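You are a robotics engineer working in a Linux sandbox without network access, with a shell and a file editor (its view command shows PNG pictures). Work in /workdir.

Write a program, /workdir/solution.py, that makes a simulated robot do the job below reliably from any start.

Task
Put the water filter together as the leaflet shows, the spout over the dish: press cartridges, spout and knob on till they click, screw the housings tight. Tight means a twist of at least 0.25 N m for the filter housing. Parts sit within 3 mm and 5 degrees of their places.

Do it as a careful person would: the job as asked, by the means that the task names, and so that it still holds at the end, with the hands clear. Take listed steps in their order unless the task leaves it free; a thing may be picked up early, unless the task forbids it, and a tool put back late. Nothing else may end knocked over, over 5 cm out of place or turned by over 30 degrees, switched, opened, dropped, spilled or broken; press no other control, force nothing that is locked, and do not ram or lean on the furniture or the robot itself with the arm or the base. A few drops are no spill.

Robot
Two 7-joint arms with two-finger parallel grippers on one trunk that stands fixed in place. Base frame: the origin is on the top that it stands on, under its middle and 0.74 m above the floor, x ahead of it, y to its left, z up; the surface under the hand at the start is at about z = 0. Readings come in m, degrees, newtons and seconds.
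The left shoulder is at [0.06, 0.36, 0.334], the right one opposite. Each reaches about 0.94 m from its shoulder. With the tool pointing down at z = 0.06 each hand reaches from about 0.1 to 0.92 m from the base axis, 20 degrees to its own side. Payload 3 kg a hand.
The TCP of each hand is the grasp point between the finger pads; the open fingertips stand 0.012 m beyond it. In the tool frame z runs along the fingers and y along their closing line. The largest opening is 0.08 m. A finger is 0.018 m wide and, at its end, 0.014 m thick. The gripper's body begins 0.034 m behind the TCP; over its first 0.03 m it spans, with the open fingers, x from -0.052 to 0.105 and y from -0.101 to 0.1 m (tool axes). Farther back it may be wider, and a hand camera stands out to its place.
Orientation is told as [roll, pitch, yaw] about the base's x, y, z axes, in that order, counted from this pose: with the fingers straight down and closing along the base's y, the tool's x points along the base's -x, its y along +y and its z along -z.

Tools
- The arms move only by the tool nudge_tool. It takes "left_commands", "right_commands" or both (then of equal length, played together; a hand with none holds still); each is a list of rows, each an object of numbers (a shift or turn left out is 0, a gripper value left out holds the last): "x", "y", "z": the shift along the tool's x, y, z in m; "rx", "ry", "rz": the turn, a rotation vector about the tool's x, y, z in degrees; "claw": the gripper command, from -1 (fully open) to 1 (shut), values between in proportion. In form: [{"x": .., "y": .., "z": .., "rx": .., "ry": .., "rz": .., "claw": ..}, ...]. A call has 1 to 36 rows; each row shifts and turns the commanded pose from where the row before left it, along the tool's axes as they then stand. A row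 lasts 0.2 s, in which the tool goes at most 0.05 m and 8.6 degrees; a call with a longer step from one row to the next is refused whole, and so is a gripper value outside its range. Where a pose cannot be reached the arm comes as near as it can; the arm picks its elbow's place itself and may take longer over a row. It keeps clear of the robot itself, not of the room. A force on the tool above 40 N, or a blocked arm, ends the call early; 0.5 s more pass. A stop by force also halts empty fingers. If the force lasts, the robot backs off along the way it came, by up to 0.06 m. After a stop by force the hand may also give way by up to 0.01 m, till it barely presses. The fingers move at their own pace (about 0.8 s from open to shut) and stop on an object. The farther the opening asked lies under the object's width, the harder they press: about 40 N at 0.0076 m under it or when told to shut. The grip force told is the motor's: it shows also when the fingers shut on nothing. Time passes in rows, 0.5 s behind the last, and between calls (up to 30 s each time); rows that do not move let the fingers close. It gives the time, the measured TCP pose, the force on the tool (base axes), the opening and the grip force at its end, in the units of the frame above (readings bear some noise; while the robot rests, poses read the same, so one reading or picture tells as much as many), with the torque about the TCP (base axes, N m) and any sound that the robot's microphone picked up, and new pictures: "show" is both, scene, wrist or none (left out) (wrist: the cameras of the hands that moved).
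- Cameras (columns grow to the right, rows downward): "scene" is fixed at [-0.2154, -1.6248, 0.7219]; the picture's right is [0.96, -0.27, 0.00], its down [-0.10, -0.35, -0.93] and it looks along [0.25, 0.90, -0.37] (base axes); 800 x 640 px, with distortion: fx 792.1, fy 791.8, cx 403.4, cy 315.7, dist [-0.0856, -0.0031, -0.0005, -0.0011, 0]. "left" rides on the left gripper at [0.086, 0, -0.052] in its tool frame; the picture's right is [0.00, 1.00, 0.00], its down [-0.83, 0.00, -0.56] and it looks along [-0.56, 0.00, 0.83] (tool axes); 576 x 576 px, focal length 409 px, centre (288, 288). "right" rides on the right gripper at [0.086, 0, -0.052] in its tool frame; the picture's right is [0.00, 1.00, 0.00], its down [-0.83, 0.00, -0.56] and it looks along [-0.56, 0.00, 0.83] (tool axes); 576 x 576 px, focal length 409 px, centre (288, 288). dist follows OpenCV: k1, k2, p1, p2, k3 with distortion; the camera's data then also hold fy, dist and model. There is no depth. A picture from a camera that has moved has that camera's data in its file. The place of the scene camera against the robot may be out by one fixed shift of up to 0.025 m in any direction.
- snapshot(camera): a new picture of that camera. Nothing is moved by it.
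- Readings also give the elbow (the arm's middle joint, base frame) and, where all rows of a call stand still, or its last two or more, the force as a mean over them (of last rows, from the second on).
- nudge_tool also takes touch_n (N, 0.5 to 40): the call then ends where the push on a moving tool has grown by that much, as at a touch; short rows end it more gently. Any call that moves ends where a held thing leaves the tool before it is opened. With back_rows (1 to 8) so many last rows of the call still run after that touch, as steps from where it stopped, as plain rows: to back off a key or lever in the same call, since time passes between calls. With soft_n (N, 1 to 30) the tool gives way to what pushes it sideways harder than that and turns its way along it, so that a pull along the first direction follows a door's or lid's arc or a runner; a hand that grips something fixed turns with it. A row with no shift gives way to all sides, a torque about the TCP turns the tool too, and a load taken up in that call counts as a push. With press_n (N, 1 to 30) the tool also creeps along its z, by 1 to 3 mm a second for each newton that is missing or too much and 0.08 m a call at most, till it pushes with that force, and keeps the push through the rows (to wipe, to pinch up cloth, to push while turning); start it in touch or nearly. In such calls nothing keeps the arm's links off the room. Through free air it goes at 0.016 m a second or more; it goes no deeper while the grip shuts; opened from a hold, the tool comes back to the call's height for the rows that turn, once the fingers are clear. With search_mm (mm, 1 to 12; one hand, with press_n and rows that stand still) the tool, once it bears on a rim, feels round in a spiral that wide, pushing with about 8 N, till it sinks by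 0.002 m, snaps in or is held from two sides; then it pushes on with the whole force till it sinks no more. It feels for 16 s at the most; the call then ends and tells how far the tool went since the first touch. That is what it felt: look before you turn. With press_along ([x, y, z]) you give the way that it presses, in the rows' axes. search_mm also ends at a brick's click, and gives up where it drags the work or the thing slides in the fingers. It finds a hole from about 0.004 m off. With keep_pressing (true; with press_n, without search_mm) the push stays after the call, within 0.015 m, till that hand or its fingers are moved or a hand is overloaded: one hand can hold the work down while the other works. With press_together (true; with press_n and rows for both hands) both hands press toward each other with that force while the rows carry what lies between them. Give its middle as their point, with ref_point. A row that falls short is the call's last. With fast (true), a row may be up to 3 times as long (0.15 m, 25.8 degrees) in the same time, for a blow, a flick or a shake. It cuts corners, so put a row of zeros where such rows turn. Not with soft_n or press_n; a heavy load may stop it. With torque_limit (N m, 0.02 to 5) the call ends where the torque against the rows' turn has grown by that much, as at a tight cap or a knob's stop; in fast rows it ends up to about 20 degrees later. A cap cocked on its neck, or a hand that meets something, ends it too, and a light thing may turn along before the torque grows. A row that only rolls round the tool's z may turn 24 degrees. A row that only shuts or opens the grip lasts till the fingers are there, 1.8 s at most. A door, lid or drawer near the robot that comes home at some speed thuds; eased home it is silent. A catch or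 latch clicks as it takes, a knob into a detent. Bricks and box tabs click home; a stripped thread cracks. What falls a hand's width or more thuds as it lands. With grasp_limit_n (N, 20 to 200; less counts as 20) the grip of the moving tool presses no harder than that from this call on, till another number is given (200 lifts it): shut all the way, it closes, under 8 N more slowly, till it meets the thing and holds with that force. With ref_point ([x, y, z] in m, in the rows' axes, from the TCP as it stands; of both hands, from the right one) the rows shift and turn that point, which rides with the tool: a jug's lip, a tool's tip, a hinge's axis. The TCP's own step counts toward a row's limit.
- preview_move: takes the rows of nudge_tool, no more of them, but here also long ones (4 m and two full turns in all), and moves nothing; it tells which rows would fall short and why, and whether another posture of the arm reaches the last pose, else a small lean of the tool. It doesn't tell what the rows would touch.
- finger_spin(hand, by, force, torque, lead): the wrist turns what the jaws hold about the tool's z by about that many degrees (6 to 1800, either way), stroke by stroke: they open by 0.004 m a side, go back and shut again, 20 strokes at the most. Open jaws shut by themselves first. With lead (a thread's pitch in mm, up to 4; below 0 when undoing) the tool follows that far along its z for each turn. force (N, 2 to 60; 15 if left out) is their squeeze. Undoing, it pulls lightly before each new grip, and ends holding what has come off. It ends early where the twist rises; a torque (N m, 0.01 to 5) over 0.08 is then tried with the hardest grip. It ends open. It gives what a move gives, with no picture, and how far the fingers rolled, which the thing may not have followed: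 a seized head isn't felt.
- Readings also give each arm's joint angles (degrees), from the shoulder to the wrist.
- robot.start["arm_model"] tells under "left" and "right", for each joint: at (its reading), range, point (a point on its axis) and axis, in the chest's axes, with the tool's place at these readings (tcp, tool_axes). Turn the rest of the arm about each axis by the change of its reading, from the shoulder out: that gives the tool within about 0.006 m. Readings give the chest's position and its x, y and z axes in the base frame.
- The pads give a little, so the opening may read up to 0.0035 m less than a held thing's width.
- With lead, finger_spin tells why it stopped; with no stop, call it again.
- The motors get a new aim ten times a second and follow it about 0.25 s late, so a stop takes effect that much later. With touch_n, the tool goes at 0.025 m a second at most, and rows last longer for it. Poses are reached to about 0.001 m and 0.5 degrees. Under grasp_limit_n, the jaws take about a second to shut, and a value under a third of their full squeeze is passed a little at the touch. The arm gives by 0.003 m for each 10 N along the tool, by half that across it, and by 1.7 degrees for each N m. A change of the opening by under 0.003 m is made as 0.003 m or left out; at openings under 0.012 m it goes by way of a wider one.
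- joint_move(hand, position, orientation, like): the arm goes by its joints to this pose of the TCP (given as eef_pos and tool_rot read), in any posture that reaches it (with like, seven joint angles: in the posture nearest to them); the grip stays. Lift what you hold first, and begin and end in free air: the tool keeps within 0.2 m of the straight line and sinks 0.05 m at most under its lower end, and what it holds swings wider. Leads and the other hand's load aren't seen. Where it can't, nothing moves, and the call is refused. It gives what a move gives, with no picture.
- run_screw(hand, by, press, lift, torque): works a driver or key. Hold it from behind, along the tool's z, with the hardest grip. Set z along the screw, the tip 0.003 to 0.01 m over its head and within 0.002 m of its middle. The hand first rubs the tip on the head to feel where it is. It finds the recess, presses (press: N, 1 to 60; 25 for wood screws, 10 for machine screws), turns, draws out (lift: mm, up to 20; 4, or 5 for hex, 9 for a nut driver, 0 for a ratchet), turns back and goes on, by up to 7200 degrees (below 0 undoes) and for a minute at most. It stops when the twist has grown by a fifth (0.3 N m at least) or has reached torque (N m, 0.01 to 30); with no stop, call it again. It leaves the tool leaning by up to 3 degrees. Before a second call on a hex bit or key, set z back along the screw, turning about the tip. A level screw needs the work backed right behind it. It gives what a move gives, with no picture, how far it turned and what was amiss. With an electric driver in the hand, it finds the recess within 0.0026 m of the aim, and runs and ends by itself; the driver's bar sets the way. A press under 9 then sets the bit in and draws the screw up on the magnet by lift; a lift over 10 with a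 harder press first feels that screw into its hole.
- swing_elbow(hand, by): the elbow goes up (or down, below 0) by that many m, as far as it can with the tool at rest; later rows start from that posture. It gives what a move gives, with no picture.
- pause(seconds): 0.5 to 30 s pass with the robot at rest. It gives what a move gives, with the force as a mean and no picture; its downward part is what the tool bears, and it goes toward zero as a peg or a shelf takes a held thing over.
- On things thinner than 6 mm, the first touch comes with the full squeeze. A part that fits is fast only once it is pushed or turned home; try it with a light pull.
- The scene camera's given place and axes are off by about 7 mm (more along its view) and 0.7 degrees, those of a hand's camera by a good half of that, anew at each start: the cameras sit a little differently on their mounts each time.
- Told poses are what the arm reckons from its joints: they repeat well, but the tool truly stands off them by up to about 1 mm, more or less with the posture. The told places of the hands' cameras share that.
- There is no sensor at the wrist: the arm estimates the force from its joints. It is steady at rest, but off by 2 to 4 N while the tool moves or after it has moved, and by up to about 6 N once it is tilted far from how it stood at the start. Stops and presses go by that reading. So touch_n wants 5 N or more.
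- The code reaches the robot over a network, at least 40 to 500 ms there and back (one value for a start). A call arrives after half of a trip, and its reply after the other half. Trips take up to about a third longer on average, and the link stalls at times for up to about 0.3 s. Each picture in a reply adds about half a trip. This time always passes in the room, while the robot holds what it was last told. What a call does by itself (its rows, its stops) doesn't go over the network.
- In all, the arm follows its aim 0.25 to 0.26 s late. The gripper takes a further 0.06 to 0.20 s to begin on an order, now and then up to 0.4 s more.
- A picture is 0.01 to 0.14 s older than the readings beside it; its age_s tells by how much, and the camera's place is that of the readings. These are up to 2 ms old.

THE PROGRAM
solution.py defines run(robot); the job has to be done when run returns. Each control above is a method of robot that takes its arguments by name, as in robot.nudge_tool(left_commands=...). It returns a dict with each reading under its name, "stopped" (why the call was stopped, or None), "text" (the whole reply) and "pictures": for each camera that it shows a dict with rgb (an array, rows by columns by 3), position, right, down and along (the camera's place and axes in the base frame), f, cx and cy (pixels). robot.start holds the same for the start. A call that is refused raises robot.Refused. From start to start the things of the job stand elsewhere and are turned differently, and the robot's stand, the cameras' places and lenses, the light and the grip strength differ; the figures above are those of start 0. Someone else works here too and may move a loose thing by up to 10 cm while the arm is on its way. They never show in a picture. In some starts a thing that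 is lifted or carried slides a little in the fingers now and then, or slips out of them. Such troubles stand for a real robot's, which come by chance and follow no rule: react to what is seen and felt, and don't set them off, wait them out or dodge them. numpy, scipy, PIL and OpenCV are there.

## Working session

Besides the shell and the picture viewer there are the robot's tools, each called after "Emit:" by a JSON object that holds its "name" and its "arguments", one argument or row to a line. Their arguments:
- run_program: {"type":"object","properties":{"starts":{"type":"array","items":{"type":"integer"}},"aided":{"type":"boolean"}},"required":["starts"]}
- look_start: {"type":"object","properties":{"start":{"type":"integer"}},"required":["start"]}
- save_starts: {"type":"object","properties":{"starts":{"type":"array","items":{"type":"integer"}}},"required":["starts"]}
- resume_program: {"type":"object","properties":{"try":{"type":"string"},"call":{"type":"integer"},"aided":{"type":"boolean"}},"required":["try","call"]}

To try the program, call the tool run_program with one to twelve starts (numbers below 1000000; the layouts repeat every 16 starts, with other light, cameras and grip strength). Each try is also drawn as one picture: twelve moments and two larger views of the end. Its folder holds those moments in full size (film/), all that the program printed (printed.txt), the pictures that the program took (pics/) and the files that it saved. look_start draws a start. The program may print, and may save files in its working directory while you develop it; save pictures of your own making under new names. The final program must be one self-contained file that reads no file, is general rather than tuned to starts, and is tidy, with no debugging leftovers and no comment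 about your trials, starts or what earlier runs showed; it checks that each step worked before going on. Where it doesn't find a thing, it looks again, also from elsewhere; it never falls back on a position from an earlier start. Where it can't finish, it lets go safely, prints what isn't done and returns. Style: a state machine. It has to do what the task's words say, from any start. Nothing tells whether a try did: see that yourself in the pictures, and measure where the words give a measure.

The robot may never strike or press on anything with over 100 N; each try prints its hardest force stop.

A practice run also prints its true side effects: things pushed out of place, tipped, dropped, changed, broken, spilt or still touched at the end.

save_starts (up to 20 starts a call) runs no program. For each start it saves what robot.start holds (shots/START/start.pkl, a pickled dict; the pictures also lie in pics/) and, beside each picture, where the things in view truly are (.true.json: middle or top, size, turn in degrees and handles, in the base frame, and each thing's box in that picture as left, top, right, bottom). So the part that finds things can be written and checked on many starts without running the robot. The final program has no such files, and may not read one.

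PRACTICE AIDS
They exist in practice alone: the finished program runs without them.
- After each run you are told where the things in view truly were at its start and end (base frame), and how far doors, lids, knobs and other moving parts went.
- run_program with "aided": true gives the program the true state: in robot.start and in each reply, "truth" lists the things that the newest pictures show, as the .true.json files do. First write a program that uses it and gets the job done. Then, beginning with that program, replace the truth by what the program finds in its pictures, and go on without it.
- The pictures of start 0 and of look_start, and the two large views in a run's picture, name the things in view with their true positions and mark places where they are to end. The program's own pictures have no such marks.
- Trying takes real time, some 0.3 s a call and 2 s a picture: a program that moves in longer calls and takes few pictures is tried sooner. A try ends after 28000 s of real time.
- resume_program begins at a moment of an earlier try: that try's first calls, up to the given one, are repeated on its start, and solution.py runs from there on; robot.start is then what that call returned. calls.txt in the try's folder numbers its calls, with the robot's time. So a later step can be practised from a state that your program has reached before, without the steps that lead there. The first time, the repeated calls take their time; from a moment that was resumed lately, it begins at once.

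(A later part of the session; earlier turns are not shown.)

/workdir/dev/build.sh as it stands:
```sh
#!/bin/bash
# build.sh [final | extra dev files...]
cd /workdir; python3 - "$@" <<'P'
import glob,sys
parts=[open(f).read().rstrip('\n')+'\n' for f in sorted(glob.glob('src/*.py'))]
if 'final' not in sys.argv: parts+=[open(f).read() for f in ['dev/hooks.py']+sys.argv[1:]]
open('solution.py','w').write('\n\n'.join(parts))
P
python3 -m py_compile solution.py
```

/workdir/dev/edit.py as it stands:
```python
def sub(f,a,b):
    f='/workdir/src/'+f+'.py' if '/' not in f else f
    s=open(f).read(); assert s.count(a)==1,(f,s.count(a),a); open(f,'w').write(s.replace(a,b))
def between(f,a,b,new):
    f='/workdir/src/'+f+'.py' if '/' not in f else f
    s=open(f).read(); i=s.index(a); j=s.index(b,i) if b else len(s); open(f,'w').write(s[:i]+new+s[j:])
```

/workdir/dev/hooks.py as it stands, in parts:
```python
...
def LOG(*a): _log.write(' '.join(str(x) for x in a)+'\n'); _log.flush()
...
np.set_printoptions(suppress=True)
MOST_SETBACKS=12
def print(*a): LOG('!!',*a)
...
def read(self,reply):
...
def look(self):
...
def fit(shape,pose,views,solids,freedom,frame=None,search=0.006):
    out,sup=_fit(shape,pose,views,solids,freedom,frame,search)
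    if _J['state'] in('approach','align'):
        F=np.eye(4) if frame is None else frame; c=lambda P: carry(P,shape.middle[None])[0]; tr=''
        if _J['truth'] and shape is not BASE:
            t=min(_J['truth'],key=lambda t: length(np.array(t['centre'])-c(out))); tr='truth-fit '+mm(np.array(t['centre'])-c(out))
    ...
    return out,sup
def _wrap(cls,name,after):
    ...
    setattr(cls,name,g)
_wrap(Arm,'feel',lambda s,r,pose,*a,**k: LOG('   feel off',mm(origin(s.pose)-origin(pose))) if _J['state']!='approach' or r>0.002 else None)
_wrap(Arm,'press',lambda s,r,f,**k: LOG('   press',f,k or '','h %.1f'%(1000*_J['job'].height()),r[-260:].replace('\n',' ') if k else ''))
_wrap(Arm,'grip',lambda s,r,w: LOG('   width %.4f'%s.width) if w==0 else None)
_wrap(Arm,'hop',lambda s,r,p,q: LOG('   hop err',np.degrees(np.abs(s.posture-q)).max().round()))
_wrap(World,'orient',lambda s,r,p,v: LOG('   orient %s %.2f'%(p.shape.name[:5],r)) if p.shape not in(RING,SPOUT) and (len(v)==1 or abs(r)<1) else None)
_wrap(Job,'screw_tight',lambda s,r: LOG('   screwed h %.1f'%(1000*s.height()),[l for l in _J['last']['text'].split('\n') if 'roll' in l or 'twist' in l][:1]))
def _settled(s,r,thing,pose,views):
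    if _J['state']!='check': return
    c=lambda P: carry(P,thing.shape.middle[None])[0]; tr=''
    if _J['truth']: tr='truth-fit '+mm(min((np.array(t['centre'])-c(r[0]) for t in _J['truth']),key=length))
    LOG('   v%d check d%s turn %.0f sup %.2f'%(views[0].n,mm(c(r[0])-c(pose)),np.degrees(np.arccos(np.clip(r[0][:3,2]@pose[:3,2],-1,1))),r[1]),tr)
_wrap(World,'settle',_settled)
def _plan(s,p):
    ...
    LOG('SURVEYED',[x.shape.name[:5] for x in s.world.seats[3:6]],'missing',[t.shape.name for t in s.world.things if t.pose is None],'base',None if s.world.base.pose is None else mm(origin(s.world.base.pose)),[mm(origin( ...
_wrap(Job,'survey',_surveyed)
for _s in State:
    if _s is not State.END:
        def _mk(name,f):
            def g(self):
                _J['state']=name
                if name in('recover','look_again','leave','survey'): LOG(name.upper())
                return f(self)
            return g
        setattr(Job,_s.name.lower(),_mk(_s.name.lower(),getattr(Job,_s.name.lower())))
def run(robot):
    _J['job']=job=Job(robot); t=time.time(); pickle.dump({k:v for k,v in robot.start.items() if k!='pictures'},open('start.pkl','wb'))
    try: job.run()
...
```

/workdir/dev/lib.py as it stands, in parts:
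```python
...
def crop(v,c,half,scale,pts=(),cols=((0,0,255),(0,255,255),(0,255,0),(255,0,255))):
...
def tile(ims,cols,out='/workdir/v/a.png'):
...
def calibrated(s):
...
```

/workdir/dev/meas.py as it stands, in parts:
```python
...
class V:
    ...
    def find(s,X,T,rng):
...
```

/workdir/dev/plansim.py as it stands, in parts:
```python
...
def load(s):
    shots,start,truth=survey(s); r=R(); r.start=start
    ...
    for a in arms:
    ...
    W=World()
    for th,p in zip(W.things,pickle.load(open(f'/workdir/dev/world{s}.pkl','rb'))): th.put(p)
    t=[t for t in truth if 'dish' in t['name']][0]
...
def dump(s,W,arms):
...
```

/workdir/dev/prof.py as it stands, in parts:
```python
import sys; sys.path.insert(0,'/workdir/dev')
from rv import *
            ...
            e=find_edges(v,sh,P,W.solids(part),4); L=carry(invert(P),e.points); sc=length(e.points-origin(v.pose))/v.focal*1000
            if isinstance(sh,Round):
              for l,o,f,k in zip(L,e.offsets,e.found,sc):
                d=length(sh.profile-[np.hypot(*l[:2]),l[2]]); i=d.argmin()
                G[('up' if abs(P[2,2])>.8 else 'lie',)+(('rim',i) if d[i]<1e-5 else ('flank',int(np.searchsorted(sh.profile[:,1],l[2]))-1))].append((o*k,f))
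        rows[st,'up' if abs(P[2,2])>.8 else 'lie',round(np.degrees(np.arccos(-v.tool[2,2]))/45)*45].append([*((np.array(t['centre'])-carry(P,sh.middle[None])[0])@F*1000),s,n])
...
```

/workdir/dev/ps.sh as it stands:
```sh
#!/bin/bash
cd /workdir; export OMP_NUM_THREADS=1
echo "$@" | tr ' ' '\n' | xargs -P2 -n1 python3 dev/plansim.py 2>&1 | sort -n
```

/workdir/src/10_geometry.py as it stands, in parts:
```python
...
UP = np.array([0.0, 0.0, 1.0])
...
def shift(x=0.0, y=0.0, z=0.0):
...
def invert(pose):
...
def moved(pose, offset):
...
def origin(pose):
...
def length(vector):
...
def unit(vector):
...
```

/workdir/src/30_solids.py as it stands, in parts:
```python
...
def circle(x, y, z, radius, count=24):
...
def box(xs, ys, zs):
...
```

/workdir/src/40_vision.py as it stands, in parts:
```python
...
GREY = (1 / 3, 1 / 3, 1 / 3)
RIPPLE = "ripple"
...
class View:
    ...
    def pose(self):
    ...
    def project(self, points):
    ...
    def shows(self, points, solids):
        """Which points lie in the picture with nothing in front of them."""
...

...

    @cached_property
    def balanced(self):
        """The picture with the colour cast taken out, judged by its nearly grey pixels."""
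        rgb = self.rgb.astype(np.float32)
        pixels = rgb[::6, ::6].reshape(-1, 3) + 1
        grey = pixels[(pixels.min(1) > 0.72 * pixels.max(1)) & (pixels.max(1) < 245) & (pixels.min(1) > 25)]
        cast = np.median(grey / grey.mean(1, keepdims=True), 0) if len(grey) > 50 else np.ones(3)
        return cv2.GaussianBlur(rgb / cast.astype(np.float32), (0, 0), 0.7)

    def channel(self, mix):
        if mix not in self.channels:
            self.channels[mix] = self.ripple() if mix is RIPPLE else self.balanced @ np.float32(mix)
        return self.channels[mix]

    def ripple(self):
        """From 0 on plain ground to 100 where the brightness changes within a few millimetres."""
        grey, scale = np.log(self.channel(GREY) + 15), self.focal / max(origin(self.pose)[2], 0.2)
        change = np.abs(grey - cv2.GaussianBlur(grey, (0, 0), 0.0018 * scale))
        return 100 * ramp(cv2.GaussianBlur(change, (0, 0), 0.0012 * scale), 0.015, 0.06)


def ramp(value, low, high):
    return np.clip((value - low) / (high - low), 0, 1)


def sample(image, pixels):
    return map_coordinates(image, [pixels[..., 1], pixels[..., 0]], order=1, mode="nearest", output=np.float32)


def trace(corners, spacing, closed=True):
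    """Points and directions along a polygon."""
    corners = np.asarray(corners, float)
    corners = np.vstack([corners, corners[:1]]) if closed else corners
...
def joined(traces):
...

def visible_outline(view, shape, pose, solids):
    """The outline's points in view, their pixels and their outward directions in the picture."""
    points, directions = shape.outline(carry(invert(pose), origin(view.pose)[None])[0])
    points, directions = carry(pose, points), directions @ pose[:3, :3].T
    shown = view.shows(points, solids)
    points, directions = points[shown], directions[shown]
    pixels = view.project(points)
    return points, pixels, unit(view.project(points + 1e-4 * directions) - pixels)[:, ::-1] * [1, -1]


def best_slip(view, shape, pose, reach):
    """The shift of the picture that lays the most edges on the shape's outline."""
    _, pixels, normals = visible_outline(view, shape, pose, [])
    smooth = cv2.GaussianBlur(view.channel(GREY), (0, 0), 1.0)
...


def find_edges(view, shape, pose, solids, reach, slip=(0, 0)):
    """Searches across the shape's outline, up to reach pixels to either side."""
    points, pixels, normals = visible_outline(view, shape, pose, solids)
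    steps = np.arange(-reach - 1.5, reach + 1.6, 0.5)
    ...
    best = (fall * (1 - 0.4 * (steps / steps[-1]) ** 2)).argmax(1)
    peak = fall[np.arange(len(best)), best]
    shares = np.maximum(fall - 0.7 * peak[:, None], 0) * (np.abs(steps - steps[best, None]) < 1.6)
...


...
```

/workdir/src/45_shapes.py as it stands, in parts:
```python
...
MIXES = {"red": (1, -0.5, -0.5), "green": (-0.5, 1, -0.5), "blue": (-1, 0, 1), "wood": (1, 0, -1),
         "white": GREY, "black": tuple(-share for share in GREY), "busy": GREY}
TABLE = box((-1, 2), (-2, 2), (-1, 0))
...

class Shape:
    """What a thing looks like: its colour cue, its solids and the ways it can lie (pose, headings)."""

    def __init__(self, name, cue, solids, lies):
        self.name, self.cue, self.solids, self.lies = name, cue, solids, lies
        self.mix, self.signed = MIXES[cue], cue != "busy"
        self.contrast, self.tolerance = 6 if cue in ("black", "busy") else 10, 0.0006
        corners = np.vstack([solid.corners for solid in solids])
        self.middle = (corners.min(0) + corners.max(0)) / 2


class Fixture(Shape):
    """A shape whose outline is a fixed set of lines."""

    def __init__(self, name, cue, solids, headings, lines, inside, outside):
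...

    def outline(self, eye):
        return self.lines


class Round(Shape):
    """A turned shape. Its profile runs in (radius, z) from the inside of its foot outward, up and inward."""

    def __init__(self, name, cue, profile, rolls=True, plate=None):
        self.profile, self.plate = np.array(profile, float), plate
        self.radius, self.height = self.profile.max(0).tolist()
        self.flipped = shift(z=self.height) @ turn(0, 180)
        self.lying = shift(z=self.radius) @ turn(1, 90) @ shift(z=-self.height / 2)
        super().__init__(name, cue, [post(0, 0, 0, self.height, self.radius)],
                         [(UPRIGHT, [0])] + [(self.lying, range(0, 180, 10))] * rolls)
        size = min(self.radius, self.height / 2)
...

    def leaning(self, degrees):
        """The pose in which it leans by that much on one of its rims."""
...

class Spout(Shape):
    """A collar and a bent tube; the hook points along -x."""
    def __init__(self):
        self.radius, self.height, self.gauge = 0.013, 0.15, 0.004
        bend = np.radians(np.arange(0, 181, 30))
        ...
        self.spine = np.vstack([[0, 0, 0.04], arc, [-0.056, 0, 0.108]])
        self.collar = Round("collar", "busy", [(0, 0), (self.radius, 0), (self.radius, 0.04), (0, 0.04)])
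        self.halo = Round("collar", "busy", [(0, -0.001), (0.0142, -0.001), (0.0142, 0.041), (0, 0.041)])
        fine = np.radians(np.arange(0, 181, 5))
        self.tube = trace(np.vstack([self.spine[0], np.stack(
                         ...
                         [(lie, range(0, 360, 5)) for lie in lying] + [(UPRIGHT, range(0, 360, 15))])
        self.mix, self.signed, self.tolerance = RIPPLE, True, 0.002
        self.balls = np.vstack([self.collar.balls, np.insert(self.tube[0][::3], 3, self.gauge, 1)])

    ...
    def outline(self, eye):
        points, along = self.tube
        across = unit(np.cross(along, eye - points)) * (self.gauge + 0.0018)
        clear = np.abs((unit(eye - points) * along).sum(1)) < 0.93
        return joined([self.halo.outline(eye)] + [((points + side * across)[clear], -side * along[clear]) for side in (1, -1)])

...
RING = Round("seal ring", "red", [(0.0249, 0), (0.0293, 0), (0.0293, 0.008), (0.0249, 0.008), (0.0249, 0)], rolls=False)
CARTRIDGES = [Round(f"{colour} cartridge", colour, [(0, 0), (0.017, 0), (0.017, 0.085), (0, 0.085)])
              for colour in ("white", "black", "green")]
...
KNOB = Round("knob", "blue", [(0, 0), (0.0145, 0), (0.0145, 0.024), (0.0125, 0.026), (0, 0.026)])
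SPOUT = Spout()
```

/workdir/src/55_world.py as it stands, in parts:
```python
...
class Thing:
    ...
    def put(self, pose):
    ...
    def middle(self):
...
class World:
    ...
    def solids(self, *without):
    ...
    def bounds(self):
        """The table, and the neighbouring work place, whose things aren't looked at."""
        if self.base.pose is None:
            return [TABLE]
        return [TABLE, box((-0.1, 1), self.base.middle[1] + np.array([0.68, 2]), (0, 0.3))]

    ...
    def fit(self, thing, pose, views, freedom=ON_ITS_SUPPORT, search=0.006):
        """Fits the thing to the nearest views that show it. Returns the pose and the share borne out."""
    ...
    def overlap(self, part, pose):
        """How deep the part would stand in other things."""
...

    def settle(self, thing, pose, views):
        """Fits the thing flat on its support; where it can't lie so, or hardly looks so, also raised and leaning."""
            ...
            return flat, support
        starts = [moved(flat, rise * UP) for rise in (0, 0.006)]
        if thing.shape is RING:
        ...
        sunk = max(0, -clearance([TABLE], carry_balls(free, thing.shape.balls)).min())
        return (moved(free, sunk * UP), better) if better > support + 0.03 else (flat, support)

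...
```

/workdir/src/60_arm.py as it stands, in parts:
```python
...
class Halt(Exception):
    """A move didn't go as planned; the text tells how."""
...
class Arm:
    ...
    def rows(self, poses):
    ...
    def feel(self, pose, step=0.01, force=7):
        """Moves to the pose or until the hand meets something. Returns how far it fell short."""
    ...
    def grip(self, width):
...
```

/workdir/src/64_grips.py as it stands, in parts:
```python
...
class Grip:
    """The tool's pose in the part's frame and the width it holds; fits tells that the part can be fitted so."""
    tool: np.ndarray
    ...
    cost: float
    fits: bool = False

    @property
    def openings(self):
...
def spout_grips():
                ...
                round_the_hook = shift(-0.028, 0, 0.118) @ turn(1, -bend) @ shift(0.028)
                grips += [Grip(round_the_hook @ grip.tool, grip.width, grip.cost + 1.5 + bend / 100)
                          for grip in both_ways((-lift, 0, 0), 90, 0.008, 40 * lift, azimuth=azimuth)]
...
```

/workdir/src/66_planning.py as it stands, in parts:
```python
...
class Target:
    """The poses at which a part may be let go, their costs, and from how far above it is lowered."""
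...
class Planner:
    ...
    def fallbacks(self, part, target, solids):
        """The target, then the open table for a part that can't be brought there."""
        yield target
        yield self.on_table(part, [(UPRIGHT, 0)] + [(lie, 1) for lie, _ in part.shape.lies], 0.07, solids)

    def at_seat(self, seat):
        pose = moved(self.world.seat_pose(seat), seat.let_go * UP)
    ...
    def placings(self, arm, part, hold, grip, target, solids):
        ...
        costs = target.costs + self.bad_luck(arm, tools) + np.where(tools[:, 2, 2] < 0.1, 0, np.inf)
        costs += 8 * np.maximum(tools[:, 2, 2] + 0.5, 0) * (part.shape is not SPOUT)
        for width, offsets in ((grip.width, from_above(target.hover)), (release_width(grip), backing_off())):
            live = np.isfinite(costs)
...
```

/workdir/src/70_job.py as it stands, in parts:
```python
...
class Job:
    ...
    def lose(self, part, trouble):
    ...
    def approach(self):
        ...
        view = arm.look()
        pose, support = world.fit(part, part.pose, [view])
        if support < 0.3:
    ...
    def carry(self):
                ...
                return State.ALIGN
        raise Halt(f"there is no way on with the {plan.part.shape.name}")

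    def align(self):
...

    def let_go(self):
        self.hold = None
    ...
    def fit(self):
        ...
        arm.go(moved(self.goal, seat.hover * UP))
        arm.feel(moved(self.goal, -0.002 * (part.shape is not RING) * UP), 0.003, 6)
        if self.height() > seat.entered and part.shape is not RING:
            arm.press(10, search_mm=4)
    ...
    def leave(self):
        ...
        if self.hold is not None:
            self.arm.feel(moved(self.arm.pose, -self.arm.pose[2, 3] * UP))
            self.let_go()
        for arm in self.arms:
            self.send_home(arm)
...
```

View /workdir/v/a.png

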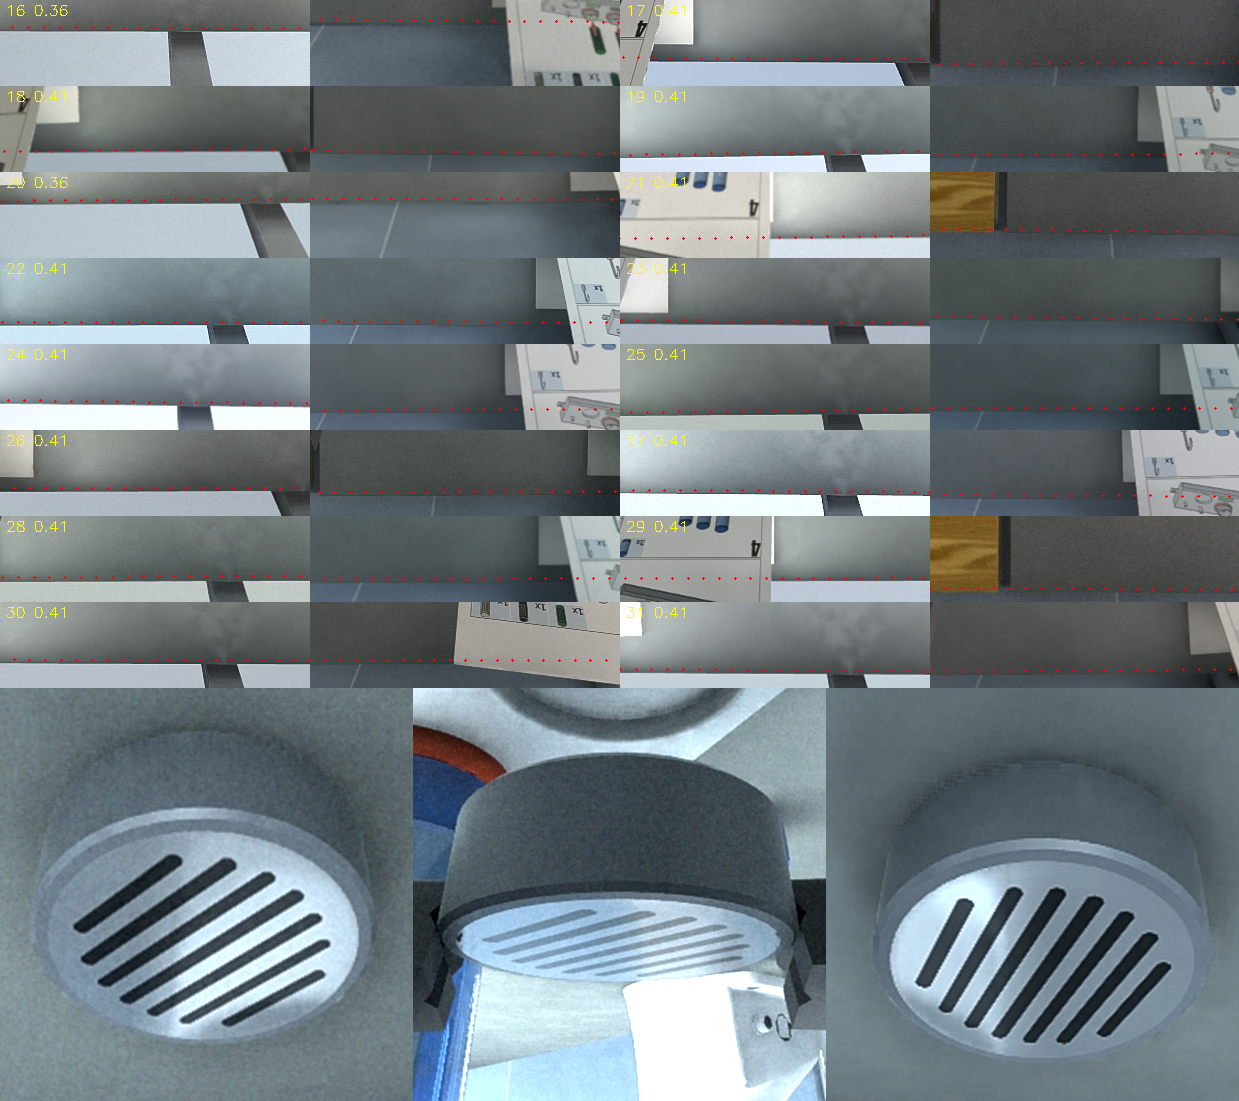

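```bash
cd /workdir && cat > dev/spfit.py <<'E'
import sys; sys.path.insert(0,'/workdir/dev')
from rv import *
name=sys.argv[1]; E=[]
for s in range(16,32):
    views,base,truth,start,shots=calibrated(s); W=World()
    for t,P in zip(W.things,pickle.load(open(f'/workdir/dev/world{s}.pkl','rb'))): t.put(P)
    T=truth['things'] if isinstance(truth,dict) else truth
    for part in [p for p in W.parts if name in p.shape.name]:
        t=min(T,key=lambda t: length(np.array(t['centre'])-part.middle)); out=[]
        for d in ((0.003,0.002,0),(-0.002,-0.003,0)):
            P=moved(part.pose,d); P=moved(P,(t['centre'][2]-part.middle[2])*UP*(name!='spout'))
            if name=='dish': P=shift(*origin(P))
            Q,sup=W.fit(part,P,views); e=(np.array(t['centre'])-carry(Q,part.shape.middle[None])[0])*1000; out.append((e,sup)); E.append([*e,sup])
        if len(sys.argv)>2: print(s,[(e.round(1).tolist(),round(float(x),2)) for e,x in out])
E=np.array(E); print(name,'rms xy %.2f max %.1f'%(np.sqrt((E[:,:2]**2).sum(1).mean()),np.hypot(*E[:,:2].T).max()),'sup min %.2f mean %.2f'%(E[:,3].min(),E[:,3].mean()))
E
for s in spout dish white housing; do python3 dev/spfit.py $s; done
cp -r src /tmp/src_before
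python3 - <<'P'
import sys; sys.path.insert(0,'/workdir/dev')
from edit import *
between('40_vision','def visible_outline(','def best_slip(','''def visible_outline(view, shape, pose, solids):
    """The shape's edge points in view, their pixels, their outward directions in the picture, and which of them are creases."""
    eye = carry(invert(pose), origin(view.pose)[None])[0]
    outline = shape.outline(eye)
    points, directions = joined([outline] + shape.creases(eye))
    points, directions = carry(pose, points), directions @ pose[:3, :3].T
    shown = np.flatnonzero(view.shows(points, solids))
    points, directions = points[shown], directions[shown]
    pixels = view.project(points)
    return points, pixels, unit(view.project(points + 1e-4 * directions) - pixels)[:, ::-1] * [1, -1], shown >= len(outline[0])


''')
sub('40_vision','    _, pixels, normals = visible_outline(view, shape, pose, [])','    _, pixels, normals, _ = visible_outline(view, shape, pose, [])')
between('40_vision','    points, pixels, normals = visible_outline(view, shape, pose, solids)','    peak = fall[','''    points, pixels, normals, creased = visible_outline(view, shape, pose, solids)
    steps = np.arange(-reach - 1.5, reach + 1.6, 0.5)
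    along = normals[:, ::-1] * [1, -1]
    across = pixels[:, None] + slip + normals[:, None] * steps[:, None]
    fall, steps = falls(view.channel(shape.mix), across, along), steps[2:-2]
    fall = fall if shape.signed else np.abs(fall)
    if creased.any():
        fall[creased] = np.maximum(np.abs(fall[creased]), np.abs(falls(view.channel(GREY), across[creased], along[creased])))
    best = (fall * (1 - 0.4 * (steps / steps[-1]) ** 2)).argmax(1)
    if shape.shiny:
        best = outermost(fall, best, shape.contrast)
''')
sub('40_vision','def find_edges(','''def falls(image, across, along):
    """How the image falls over 2 pixels, along each row of spots across an edge."""
    profiles = sum(sample(image, across + side * along[:, None]) for side in (-1.5, 0, 1.5)) / 3
    return profiles[:, :-4] - profiles[:, 4:]


def outermost(fall, strongest, contrast):
    """The last clear peak in each row: on a mirroring thing, the stronger ones may be reflections."""
    peaks = (fall > 1.5 * contrast) & (fall > 0.15 * fall.max(1, keepdims=True))
    peaks[:, 1:] &= fall[:, 1:] >= fall[:, :-1]
    return np.where(peaks.any(1), fall.shape[1] - 1 - peaks[:, ::-1].argmax(1), strongest)


def find_edges(''')
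sub('45_shapes','''        self.mix, self.signed = MIXES[cue], cue != "busy"
''','''        self.mix, self.signed, self.shiny = MIXES[cue], cue not in ("busy", "white"), False
''')
sub('45_shapes','''        self.middle = (corners.min(0) + corners.max(0)) / 2
''','''        self.middle = (corners.min(0) + corners.max(0)) / 2

    def creases(self, eye):
        """The lines in view that lie within the outline."""
        return []
''')
sub('45_shapes','''    """A turned shape. Its profile runs in (radius, z) from the inside of its foot outward, up and inward."""

    def __init__(self, name, cue, profile, rolls=True, plate=None):
        self.profile, self.plate = np.array(profile, float), plate
''','''    """A turned shape.

    Its profile runs in (radius, z) from the inside of its foot outward, up and inward.
    Seams are circles that show on its flank; plate is the radius of one on its top.
    """

    def __init__(self, name, cue, profile, rolls=True, seams=(), plate=None):
        self.profile, self.seams, self.plate = np.array(profile, float), seams, plate
''')
between('45_shapes','    def outline(self, eye):\n        """The rims and flanks','class Spout','''    @cached_property
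    def outward(self):
        return circle(0, 0, 0, 1, max(24, round(1600 * self.radius)))

    def outline(self, eye):
        """The rims and flanks that part the faces turned to the eye from the others."""
        out, lines = self.outward, []
        radii, heights = self.profile.T
        facing = ((out @ eye - radii[:-1, None]) * np.diff(heights)[:, None]
                  - ((eye[2] - heights[:-1]) * np.diff(radii))[:, None]) > 0
        for i in range(int(radii[0] == 0), len(facing)):
            if not (self.plate and eye[2] > self.height and heights[i] == self.height):
                way = facing[i - 1].astype(int) - facing[i]
                lines.append(((out * radii[i] + UP * heights[i])[way != 0], (np.cross(UP, out) * way[:, None])[way != 0]))
            if heights[i + 1] - heights[i] > 0.004 and np.hypot(*eye[:2]) > radii[i] * 1.05:
                for side in (1, -1):
                    angle = math.atan2(eye[1], eye[0]) + side * math.acos(radii[i] / np.hypot(*eye[:2]))
                    ends = [(radii[i] * math.cos(angle), radii[i] * math.sin(angle), z) for z in heights[i:i + 2]]
                    lines.append(trace(ends[::-side], 0.003, closed=False))
        return joined(lines)

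    def creases(self, eye):
        out = self.outward
        front = out[out @ eye > self.radius]
        lines = [(front * radius + UP * z, np.cross(UP, front)) for radius, z in self.seams
                 if 0.003 < z < self.height - 0.003 or (eye[2] - z) * (z - self.height / 2) > 0]
        if self.plate and eye[2] > self.height:
            lines += [(out * self.plate + UP * self.height, np.cross(UP, out))] * 2
        return lines


''')
sub('45_shapes','''        self.halo = Round("collar", "busy", [(0, -0.001), (0.0142, -0.001), (0.0142, 0.041), (0, 0.041)])
''','')
sub('45_shapes','[(0, 0), (self.radius, 0), (self.radius, 0.04), (0, 0.04)])','chamfered(self.radius, 0.04, 0.0005, 0.0015))')
sub('45_shapes','        self.mix, self.signed, self.tolerance = RIPPLE, True, 0.002\n','        self.shiny = True\n')
sub('45_shapes','(self.gauge + 0.0018)','self.gauge')
sub('45_shapes','self.halo.outline(eye)','self.collar.outline(eye)')
sub('45_shapes','class Shape:','''def chamfered(radius, height, foot, head):
    """The profile of a cylinder whose rims are cut back by so much."""
    return [(0, 0), (radius - foot, 0), (radius, foot), (radius, height - head), (radius - head, height), (0, height)]


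class Shape:''')
between('45_shapes','CARTRIDGES = [','SPOUT = Spout()','''CARTRIDGES = [Round(f"{colour} cartridge", colour, chamfered(0.0171, 0.085, 0.0008, 0.0006), seams=[(0.0167, 0.0004), (0.0167, 0.0847)])
              for colour in ("white", "black", "green")]
HOUSING = Round("housing", "blue", chamfered(0.028, 0.098, 0.0002, 0.0022), seams=[(0.028, 0.016), (0.028, 0.09)])
DISH = Round("dish", "busy", chamfered(0.028, 0.02, 0.002, 0.001), plate=0.0253)
KNOB = Round("knob", "blue", chamfered(0.0145, 0.026, 0.0002, 0.002))
''')
sub('55_world','''        """The table, and the neighbouring work place, whose things aren't looked at."""''','''        """The table, the wall behind it, and the work places to either side, whose things aren't looked at."""''')
sub('55_world','''        return [TABLE, box((-0.1, 1), self.base.middle[1] + np.array([0.68, 2]), (0, 0.3))]''','''        x, y, _ = self.base.middle
        return [TABLE, box((x + 0.37, 2), (-2, 2), (0, 2)), box((-0.1, 1), (y + 0.68, 2), (0, 0.3)), box((-0.1, 1), (-2, y - 0.68), (0, 0.3))]''')
sub('dev/prof.py',"for l,o,f,k in zip(L,e.offsets,e.found,sc):","for l,o,f,k,cr in zip(L,e.offsets,e.found,sc,visible_outline(v,sh,P,W.solids(part))[3]):")
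sub('dev/prof.py',"+(('rim',i) if d[i]<1e-5","+(('crease',round(l[2]*1000)) if cr else ('rim',int(i)) if d[i]<1e-5")
sub('dev/prof.py',"            if isinstance(sh,Round):","            if isinstance(sh,Round) and 'q' not in os.environ.get('Q',''):")
P
echo after; for s in spout dish white housing; do python3 dev/spfit.py $s; done; for s in housing white dish; do echo $s; python3 dev/prof.py $s 022; done
```

```text
spout rms xy 2.33 max 4.7 sup min 0.41 mean 0.64
dish rms xy 3.06 max 12.7 sup min 0.36 mean 0.58
white rms xy 1.81 max 8.4 sup min 0.69 mean 0.92
housing rms xy 1.00 max 2.0 sup min 0.84 mean 0.96
after
spout rms xy 2.27 max 3.4 sup min 0.33 mean 0.48
dish rms xy 3.06 max 12.7 sup min 0.35 mean 0.58
white rms xy 1.95 max 9.3 sup min 0.65 mean 0.90
housing rms xy 0.97 max 2.1 sup min 0.81 mean 0.92
housing
('lie', 'crease', 16) 188 found 0.98 off [-0.16  0.01  0.16]
('lie', 'crease', 90) 188 found 0.87 off [-0.    0.22  0.5 ]
('lie', 'flank', 2) 640 found 0.96 off [-0.08  0.08  0.34]
('lie', 'rim', 1) 101 found 1.00 off [0.13 0.21 0.32]
('lie', 'rim', 2) 107 found 0.93 off [0.21 0.41 0.77]
('lie', 'rim', 3) 108 found 0.99 off [-0.16  0.11  0.3 ]
('lie', 'rim', 4) 109 found 1.00 off [0.07 0.18 0.32]
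('up', 'crease', 16) 238 found 0.96 off [-0.52  0.03  0.23]
('up', 'crease', 90) 238 found 0.97 off [-0.    0.14  0.32]
('up', 'flank', 2) 832 found 0.98 off [-0.18  0.02  0.39]
('up', 'rim', 1) 32 found 1.00 off [0.07 0.17 0.27]
('up', 'rim', 2) 192 found 0.98 off [-0.07  0.17  0.29]
('up', 'rim', 3) 208 found 1.00 off [-0.14  0.13  0.21]
('up', 'rim', 4) 114 found 0.98 off [-0.01  0.18  0.32]
('align', 'lie', 0) 2 mean [ 0.7  0.2 -0.7] sd [1.2 0.4 1. ] sup min 0.81 (v45) mean 0.83
('align', 'up', 0) 6 mean [-0.1 -0.1  0.6] sd [0.2 0.4 0.3] sup min 0.65 (v79) mean 0.78
('align', 'up', 45) 6 mean [-0.3 -0.2  0.6] sd [0.7 0.3 0.6] sup min 0.77 (v67) mean 0.86
('approach', 'lie', 0) 2 mean [-0.1  0.1  0. ] sd [0.  0.3 0. ] sup min 0.74 (v44) mean 0.75
('approach', 'lie', 45) 6 mean [0.1 0.3 0.3] sd [0.4 0.4 0.3] sup min 0.55 (v71) mean 0.85
('approach', 'up', 0) 8 mean [-0.3 -0.1  0. ] sd [0.5 0.3 0. ] sup min 0.29 (v74) mean 0.68
('check', 'lie', 0) 2 mean [ 0.  -0.2  0.1] sd [0.7 0.  0.1] sup min 0.63 (v46) mean 0.72
('check', 'up', 45) 5 mean [-0.6  0.1  0.8] sd [0.4 0.4 0.5] sup min 0.64 (v68) mean 0.82
white
('lie', 'crease', 0) 24 found 0.26 off [0.45 0.58 0.69]
('lie', 'crease', 85) 23 found 0.83 off [-0.6  -0.17 -0.13]
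('lie', 'flank', 2) 336 found 0.96 off [-0.02  0.04  0.08]
('lie', 'rim', 1) 41 found 1.00 off [-0.17  0.01  0.08]
('lie', 'rim', 2) 36 found 1.00 off [-0.47 -0.28 -0.17]
('lie', 'rim', 3) 51 found 0.94 off [-0.08 -0.03  0.05]
('lie', 'rim', 4) 28 found 1.00 off [-0.38 -0.06  0.02]
('up', 'crease', 85) 56 found 0.91 off [-0.44  0.25  0.63]
('up', 'flank', 2) 280 found 0.72 off [-0.08  0.01  0.11]
('up', 'rim', 2) 56 found 0.70 off [-0.34 -0.23  0.05]
('up', 'rim', 3) 60 found 0.80 off [-0.42 -0.21 -0.09]
('up', 'rim', 4) 19 found 1.00 off [-0.67 -0.03  0.03]
('align', 'lie', 0) 1 mean [ 1.2 -0.5 -0.3] sd [0. 0. 0.] sup min 0.99 (v53) mean 0.99
('align', 'lie', 45) 1 mean [ 0.5  0.  -0.1] sd [0. 0. 0.] sup min 1.00 (v59) mean 1.00
('align', 'up', 0) 2 mean [-0.  -0.3  0.3] sd [0.3 0.4 1. ] sup min 0.90 (v65) mean 0.91
('align', 'up', 45) 2 mean [ 1.   0.4 -0.4] sd [0.6 0.2 0.7] sup min 0.45 (v47) mean 0.50
('approach', 'lie', 0) 1 mean [ 0.6 -0.  -0.2] sd [0. 0. 0.] sup min 0.87 (v52) mean 0.87
('approach', 'lie', 45) 3 mean [-0.1  0.1  0.1] sd [0.6 0.7 0.3] sup min 0.80 (v61) mean 0.88
('approach', 'up', 0) 3 mean [ 0.3 -0.1 -0.5] sd [1.1 0.4 0. ] sup min 0.58 (v49) mean 0.65
('check', 'lie', 0) 1 mean [ 0.6 -0.4 -0.2] sd [0. 0. 0.] sup min 0.87 (v54) mean 0.87
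('check', 'lie', 45) 1 mean [ 0.1 -0.3  0.1] sd [0. 0. 0.] sup min 0.93 (v60) mean 0.93
('check', 'up', 45) 2 mean [ 0.5 -1.  -0.2] sd [0.7 1.6 1.3] sup min 0.08 (v63) mean 0.46
dish
('up', 'crease', 20) 360 found 0.91 off [-0.03  0.01  0.04]
('up', 'flank', 2) 44 found 0.69 off [0.13 0.41 0.5 ]
('up', 'rim', 2) 36 found 0.11 off [0.58 0.67 0.77]
('up', 'rim', 3) 45 found 0.53 off [-0.58  0.18  0.25]
('align', 'up', 0) 2 mean [-1.5 -0.3  1.9] sd [0.1 0.1 0.3] sup min 0.90 (v87) mean 0.91
('approach', 'up', 0) 2 mean [ 0.6  0.3 -0.2] sd [0.5 0.3 0.2] sup min 0.65 (v86) mean 0.66
('check', 'up', 0) 2 mean [ 0.9  0.3 -0.4] sd [0.6 0.7 0.2] sup min 0.66 (v88) mean 0.78
```

```bash
cd /workdir && python3 dev/spfit.py dish v | awk '{print}' | cut -c1-90; python3 dev/spfit.py spout v | cut -c1-90;  python3 - <<'P'
import sys; sys.path.insert(0,'/workdir/dev')
from rv import *
ims=[]
for s,name in ((24,'dish'),(26,'dish'),(16,'dish')):
    views,base,truth,start,shots=calibrated(s); W=World()
    for t,P in zip(W.things,pickle.load(open(f'/workdir/dev/world{s}.pkl','rb'))): t.put(P)
    T=truth['things'] if isinstance(truth,dict) else truth
    part=[p for p in W.parts if name in p.shape.name][0]; t=min(T,key=lambda t: length(np.array(t['centre'])-part.middle))
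    P=shift(*t['centre'][:2]); Q,_=W.fit(part,P,views)
    vs=sorted([v for v in views if v.shows(part.middle[None],W.solids(part)).all()],key=lambda v: length(origin(v.pose)-part.middle))[:6]
    for v in (vs+vs+vs)[:6]: ims.append(crop(v,part.middle,45,3,[visible_outline(v,DISH,X,[])[0] for X in (Q,)]))
tile(ims,6)
P
```

```text
16 [([-1.2, 1.0, 0.0], 0.6), ([-0.5, 1.5, 0.0], 0.6)]
17 [([-1.1, -1.3, 0.0], 0.55), ([-0.1, -0.4, -0.0], 0.67)]
18 [([0.9, 1.0, -0.0], 0.63), ([1.1, 1.2, -0.0], 0.64)]
19 [([-0.1, -0.6, 0.0], 0.49), ([0.7, 0.2, 0.0], 0.56)]
20 [([-0.5, -0.1, 0.0], 0.66), ([0.2, 0.4, 0.0], 0.66)]
21 [([-0.5, 1.3, -0.0], 0.64), ([-0.3, 1.6, -0.0], 0.66)]
22 [([0.3, -0.2, -0.0], 0.67), ([0.4, -0.2, -0.0], 0.66)]
23 [([-1.7, -1.2, 0.0], 0.51), ([-0.8, -0.3, 0.0], 0.57)]
24 [([0.5, 0.7, -0.2], 0.52), ([3.5, 5.0, -0.2], 0.35)]
25 [([-0.4, -0.4, 0.0], 0.6), ([0.3, 0.1, -0.0], 0.61)]
26 [([7.7, -1.6, -0.4], 0.45), ([12.5, 2.3, -0.4], 0.47)]
27 [([-1.4, -0.9, -0.0], 0.57), ([-0.3, -0.3, -0.0], 0.62)]
28 [([-1.1, -0.9, -0.0], 0.64), ([-0.5, -0.4, -0.0], 0.68)]
29 [([-0.4, 0.4, -0.0], 0.6), ([0.7, 0.8, -0.0], 0.65)]
30 [([-2.0, -1.5, -0.1], 0.41), ([-0.4, -0.6, -0.1], 0.6)]
31 [([-0.4, -0.4, 0.0], 0.38), ([0.9, 0.8, 0.0], 0.5)]
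dish rms xy 3.06 max 12.7 sup min 0.35 mean 0.58
16 [([-1.0, 0.2, -1.5], 0.42), ([-1.2, 1.1, -1.5], 0.61)]
17 [([-2.5, 0.7, 2.5], 0.55), ([-1.5, 1.5, 2.5], 0.54)]
18 [([-0.5, 0.5, 0.7], 0.43), ([0.1, 2.6, 0.7], 0.48)]
19 [([0.6, 1.5, 0.7], 0.47), ([1.2, 1.7, 0.7], 0.48)]
20 [([-2.3, -2.0, 0.7], 0.47), ([1.0, -0.1, 0.7], 0.54)]
21 [([-2.6, 1.8, 0.7], 0.43), ([-2.0, 2.5, 0.7], 0.46)]
22 [([-2.1, -1.2, 0.7], 0.56), ([-1.3, 1.1, 0.7], 0.66)]
23 [([-3.1, -1.5, 5.7], 0.43), ([-2.3, 2.1, 5.7], 0.41)]
24 [([-1.1, 0.1, 0.7], 0.48), ([-0.0, 1.9, 0.7], 0.33)]
25 [([-2.6, 0.9, 5.7], 0.6), ([-2.3, 1.8, 5.7], 0.6)]
26 [([-1.0, -0.6, 0.7], 0.33), ([0.6, 1.6, 0.7], 0.41)]
27 [([-2.2, 0.1, 0.7], 0.41), ([-1.3, 1.6, 0.7], 0.44)]
28 [([0.3, -3.0, -1.4], 0.62), ([1.0, -1.2, -1.4], 0.51)]
29 [([-1.6, -1.0, 5.0], 0.36), ([-1.9, 2.1, 5.0], 0.43)]
30 [([-0.8, 0.1, 0.7], 0.42), ([0.5, 2.1, 0.7], 0.4)]
31 [([-0.0, -3.1, -1.5], 0.5), ([0.9, 0.9, -1.5], 0.52)]
spout rms xy 2.27 max 3.4 sup min 0.33 mean 0.48
```

View /workdir/v/a.png

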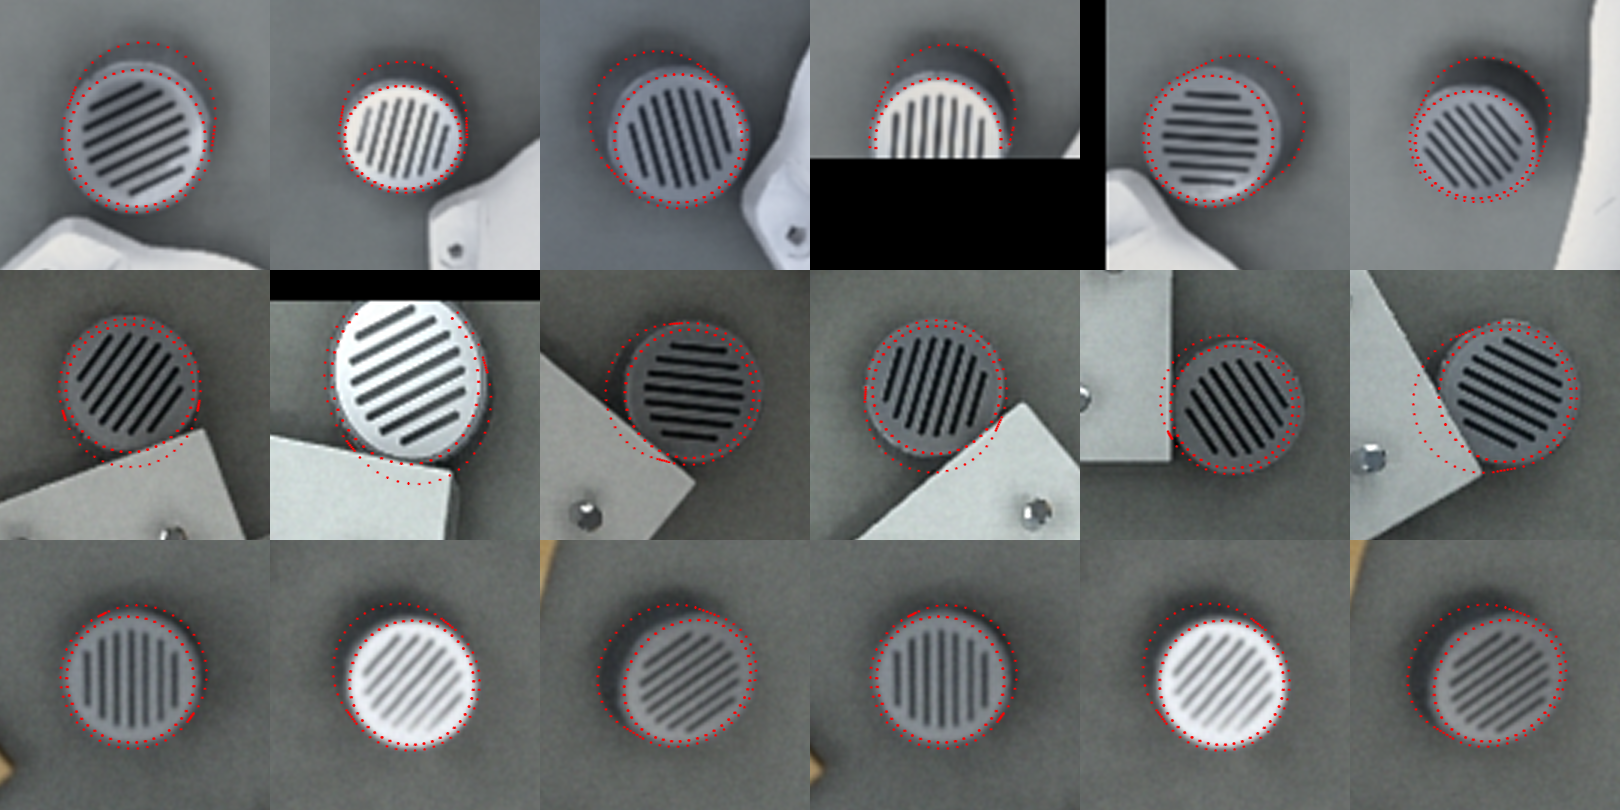

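```bash
cd /workdir && python3 - <<'P'
import sys; sys.path.insert(0,'/workdir/dev')
from edit import *
sub('45_shapes','        self.shiny = True\n','        self.shiny, self.tolerance = True, 0.001\n')
sub('45_shapes','chamfered(0.028, 0.02, 0.002, 0.001)','chamfered(0.028, 0.02, 0.001, 0.001)')
sub('45_shapes','chamfered(0.028, 0.098, 0.0002, 0.0022)','chamfered(0.0282, 0.098, 0.0001, 0.0022)')
between('55_world','    def settle(','        starts = [moved(flat','''    def refit(self, thing, pose, views):
        """Fits the thing on its support; where that is poorly borne out, also from places round the given one."""
        found = [self.fit(thing, pose, views)]
        if found[0][1] < 0.6:
            found += [self.fit(thing, moved(pose, offset), views, search=0.004) for offset in circle(0, 0, 0, 0.006, 6)]
        return max(found, key=lambda entry: entry[1] + 0.05 * (entry is found[0]))

    def settle(self, thing, pose, views):
        """Fits the thing flat on its support; where it can't lie so, or hardly looks so, also raised and leaning."""
        flat, support = self.refit(thing, pose, views)
        room = thing not in self.parts or self.overlap(thing, flat) < 0.004
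        if room and (support > (0.8 if thing.shape is RING else 0.5) or thing not in self.parts):
            return flat, support
''')
sub('55_world','if better > support + 0.03 else','if better > support + (0.15 if room else 0) else')
sub('70_job','pose, support = world.fit(part, part.pose, [view])','pose, support = world.refit(part, part.pose, [view])')
sub('64_grips','''    """The tool's pose in the part's frame and the width it holds; fits tells that the part can be fitted so."""''','''    """The tool's pose in the part's frame and the width it holds, and whether the part can be fitted or stood up so."""''')
sub('64_grips','    fits: bool = False\n','    fits: bool = False\n    stands: bool = True\n')
sub('64_grips','grip.cost + 1.5 + bend / 100)','grip.cost + 1.5 + bend / 100, stands=False)')
sub('66_planning','''        costs += 8 * np.maximum(tools[:, 2, 2] + 0.5, 0) * (part.shape is not SPOUT)
''','''        costs += np.where(grip.stands | (target.places[:, 2, 2] < 0.8), 0, np.inf)
        costs += 8 * np.maximum(tools[:, 2, 2] + 0.5, 0) * (part.shape is not SPOUT)
''')
sub('66_planning','''        """The target, then the open table for a part that can't be brought there."""''','''        """The target; then, for a part that can't be brought there, the open table and the place that it came from."""''')
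sub('66_planning','''part.shape.lies], 0.07, solids)
''','''part.shape.lies], 0.07, solids)
        yield Target(part.pose[None], np.zeros(1), 0.035)
''')
sub('70_job','''        raise Halt(f"there is no way on with the {plan.part.shape.name}")
''','''        self.put_down_here()
        return self.lose(plan.part, "can't be carried on")
''')
sub('70_job','''    def let_go(self):''','''    def put_down_here(self):
        self.arm.feel(moved(self.arm.pose, -self.arm.pose[2, 3] * UP))
        self.plan.part.put(self.arm.pose @ invert(self.hold))
        self.let_go()

    def let_go(self):''')
sub('70_job','''            self.arm.feel(moved(self.arm.pose, -self.arm.pose[2, 3] * UP))
            self.let_go()
        for arm''','''            self.put_down_here()
        for arm''')
sub('70_job','''        arm.feel(moved(self.goal, -0.002 * (part.shape is not RING) * UP), 0.003, 6)
''','''        if arm.feel(moved(self.goal, 0.025 * UP), 0.004, 6) < 0.002:
            arm.feel(moved(self.goal, -0.002 * (part.shape is not RING) * UP), 0.0012, 6)
''')
sub('dev/hooks.py',"_wrap(Job,'survey',_surveyed)","""_wrap(Job,'survey',_surveyed)
def _sb(s,r,trouble,state):
    if s.arm and _J['state']!='check': LOG('   (v%d in %s)'%(s.arm.look().n,_J['state']))
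_wrap(Job,'setback',_sb)
def in_reach(self,poses,*onward):
    marks=np.unique(np.linspace(0,len(poses)-1,24).round().astype(int)); P=np.array([*poses[marks],*onward])
    t=self.robot.preview_move(**{f"{self.hand}_commands":self.rows(P)})['text']
    if 'every row is in reach' in t: return True
    _J['pv']=_J.get('pv',0)+1; pickle.dump((self.hand,self.posture,P,t),open('preview%d.pkl'%_J['pv'],'wb'))
    LOG('   preview',_J['pv'],'of',len(P),t[:230].replace('\\n',' ')); return False
Arm.in_reach=in_reach""")
sub('dev/hooks.py',"def _settled(s,r,thing,pose,views):\n    if _J['state']!='check': return","def _settled(s,r,thing,pose,views,state='check'):\n    if _J['state']!=state: return")
sub('dev/hooks.py',"LOG('   v%d check d%s turn %.0f sup %.2f'%(views[0].n,","LOG('   v%d %s d%s turn %.0f sup %.2f'%(views[0].n,state[:5],")
sub('dev/hooks.py',"_wrap(World,'settle',_settled)","_wrap(World,'settle',_settled); _wrap(World,'refit',lambda *a: _settled(*a,'approach'))")
sub('dev/hooks.py',"if _J['state'] in('approach','align'):","if _J['state']=='align':")
sub('dev/hooks.py',"if _J['state']!='approach' or r>0.002 else None)","if _J['state']!='approach' and not (_J['state']=='fit' and pose[2,3]-_J['job'].goal[2,3]>0.02) or r>0.002 else None)")
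sub('dev/hooks.py","'.split('"')[0],"r[-260:].replace('\\n',' ') if k else ''","r[r.find('since the first')-20:].split('\\n')[0] if k else ''")
sub('dev/hooks.py","'.split('"')[0],"and (len(v)==1 or abs(r)<1) else None","and r<1 and (len(v)==1 or abs(r)<1) else None")
sub('dev/hooks.py","'.split('"')[0],"MOST_SETBACKS=12","MOST_SETBACKS=20")
P
cat > dev/lg.sh <<'E'
#!/bin/bash
# lg.sh run : compact log; only the plans that had something odd
python3 - "$@" <<'P'
import sys,glob,re
full='-a' in sys.argv
for a in sys.argv[1:]:
  if a=='-a': continue
  for d in sorted(glob.glob(f'/workdir/runs/{a}*')):
    t=open(d+'/log.txt').read(); blocks=re.split(r'\n(?=PLAN|NO PLAN|END)',t); print('==',d.split('/')[-1],len(blocks)-2,'plans',blocks[-1].strip()[:40])
    for b in blocks:
        odd='!!' in b or 'Traceback' in b or 'limit' in b or 'blocked' in b or 'push' in b[:20] or 'search' in b or 'heard: th' in b or 'missing [\'' in b
        odd=odd or any(float(x)<0.4 for x in re.findall(r'(?<!base) sup ([\d.]+)',b)) or any(max(map(abs,map(float,x.split()[:2])))>2.6 for x in re.findall(r'truth-fit \(([^)]*)\)',b))
        if odd or full: print('\n'.join(l[:190] for l in b.strip().split('\n') if full or not re.match(r'\s+(width|hop err|press \d+  h|heard: snap|stopped: the twist|stopped: .*it sank)|RECOVER',l)))
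P
E
chmod +x dev/lg.sh; for s in spout dish white; do python3 dev/spfit.py $s; done; dev/build.sh; (dev/ps.sh 0 4 6 10 2>&1 | tail -12)
```

```text
spout rms xy 2.27 max 3.4 sup min 0.33 mean 0.48
dish rms xy 3.05 max 12.7 sup min 0.35 mean 0.58
white rms xy 1.95 max 9.3 sup min 0.65 mean 0.90
0 28s/3 18 Lse^! Lse! Rse>aside Rse! Rbl>aside Rbl^| Rbl! Rwh>aside Rwh| Rwh! Rgr^>aside Rgr| Rgr! Rho| Rho! Lho| Lho! STUCK housing
4 17s/2 23 Rse! Rse! Lse! Lgr~| Rgr! Lho>aside Lbl| Lbl! Rwh>aside Rwh^| Rwh! Rho| Rho! Lho^| Lho! Lho>aside Lho| Lho! Ldi^! Lsp>aside Lsp| Lsp! Lkn^!
6 20s/3 22 Lse! Lse! Lse! Rsp>aside Lbl| Lbl! Lho>aside Rwh| Rwh! Rgr>aside Rgr| Rgr! Rho| Lho! Lho| Rho! Rho^| Rho! Ldi! Rsp| Rsp! Lkn^!
10 32s/11 25 Rse! Rse! Lse! Rho>aside Lwh>push91 Rbl| Rbl! Lgr>aside Lgr| Lgr! Lwh>aside Lwh| Lwh! Lho^| Rho! Lho>aside Lho| Lho! Rho>aside Rho| Rho! Rdi! Rsp| Lsp! Lkn!
```

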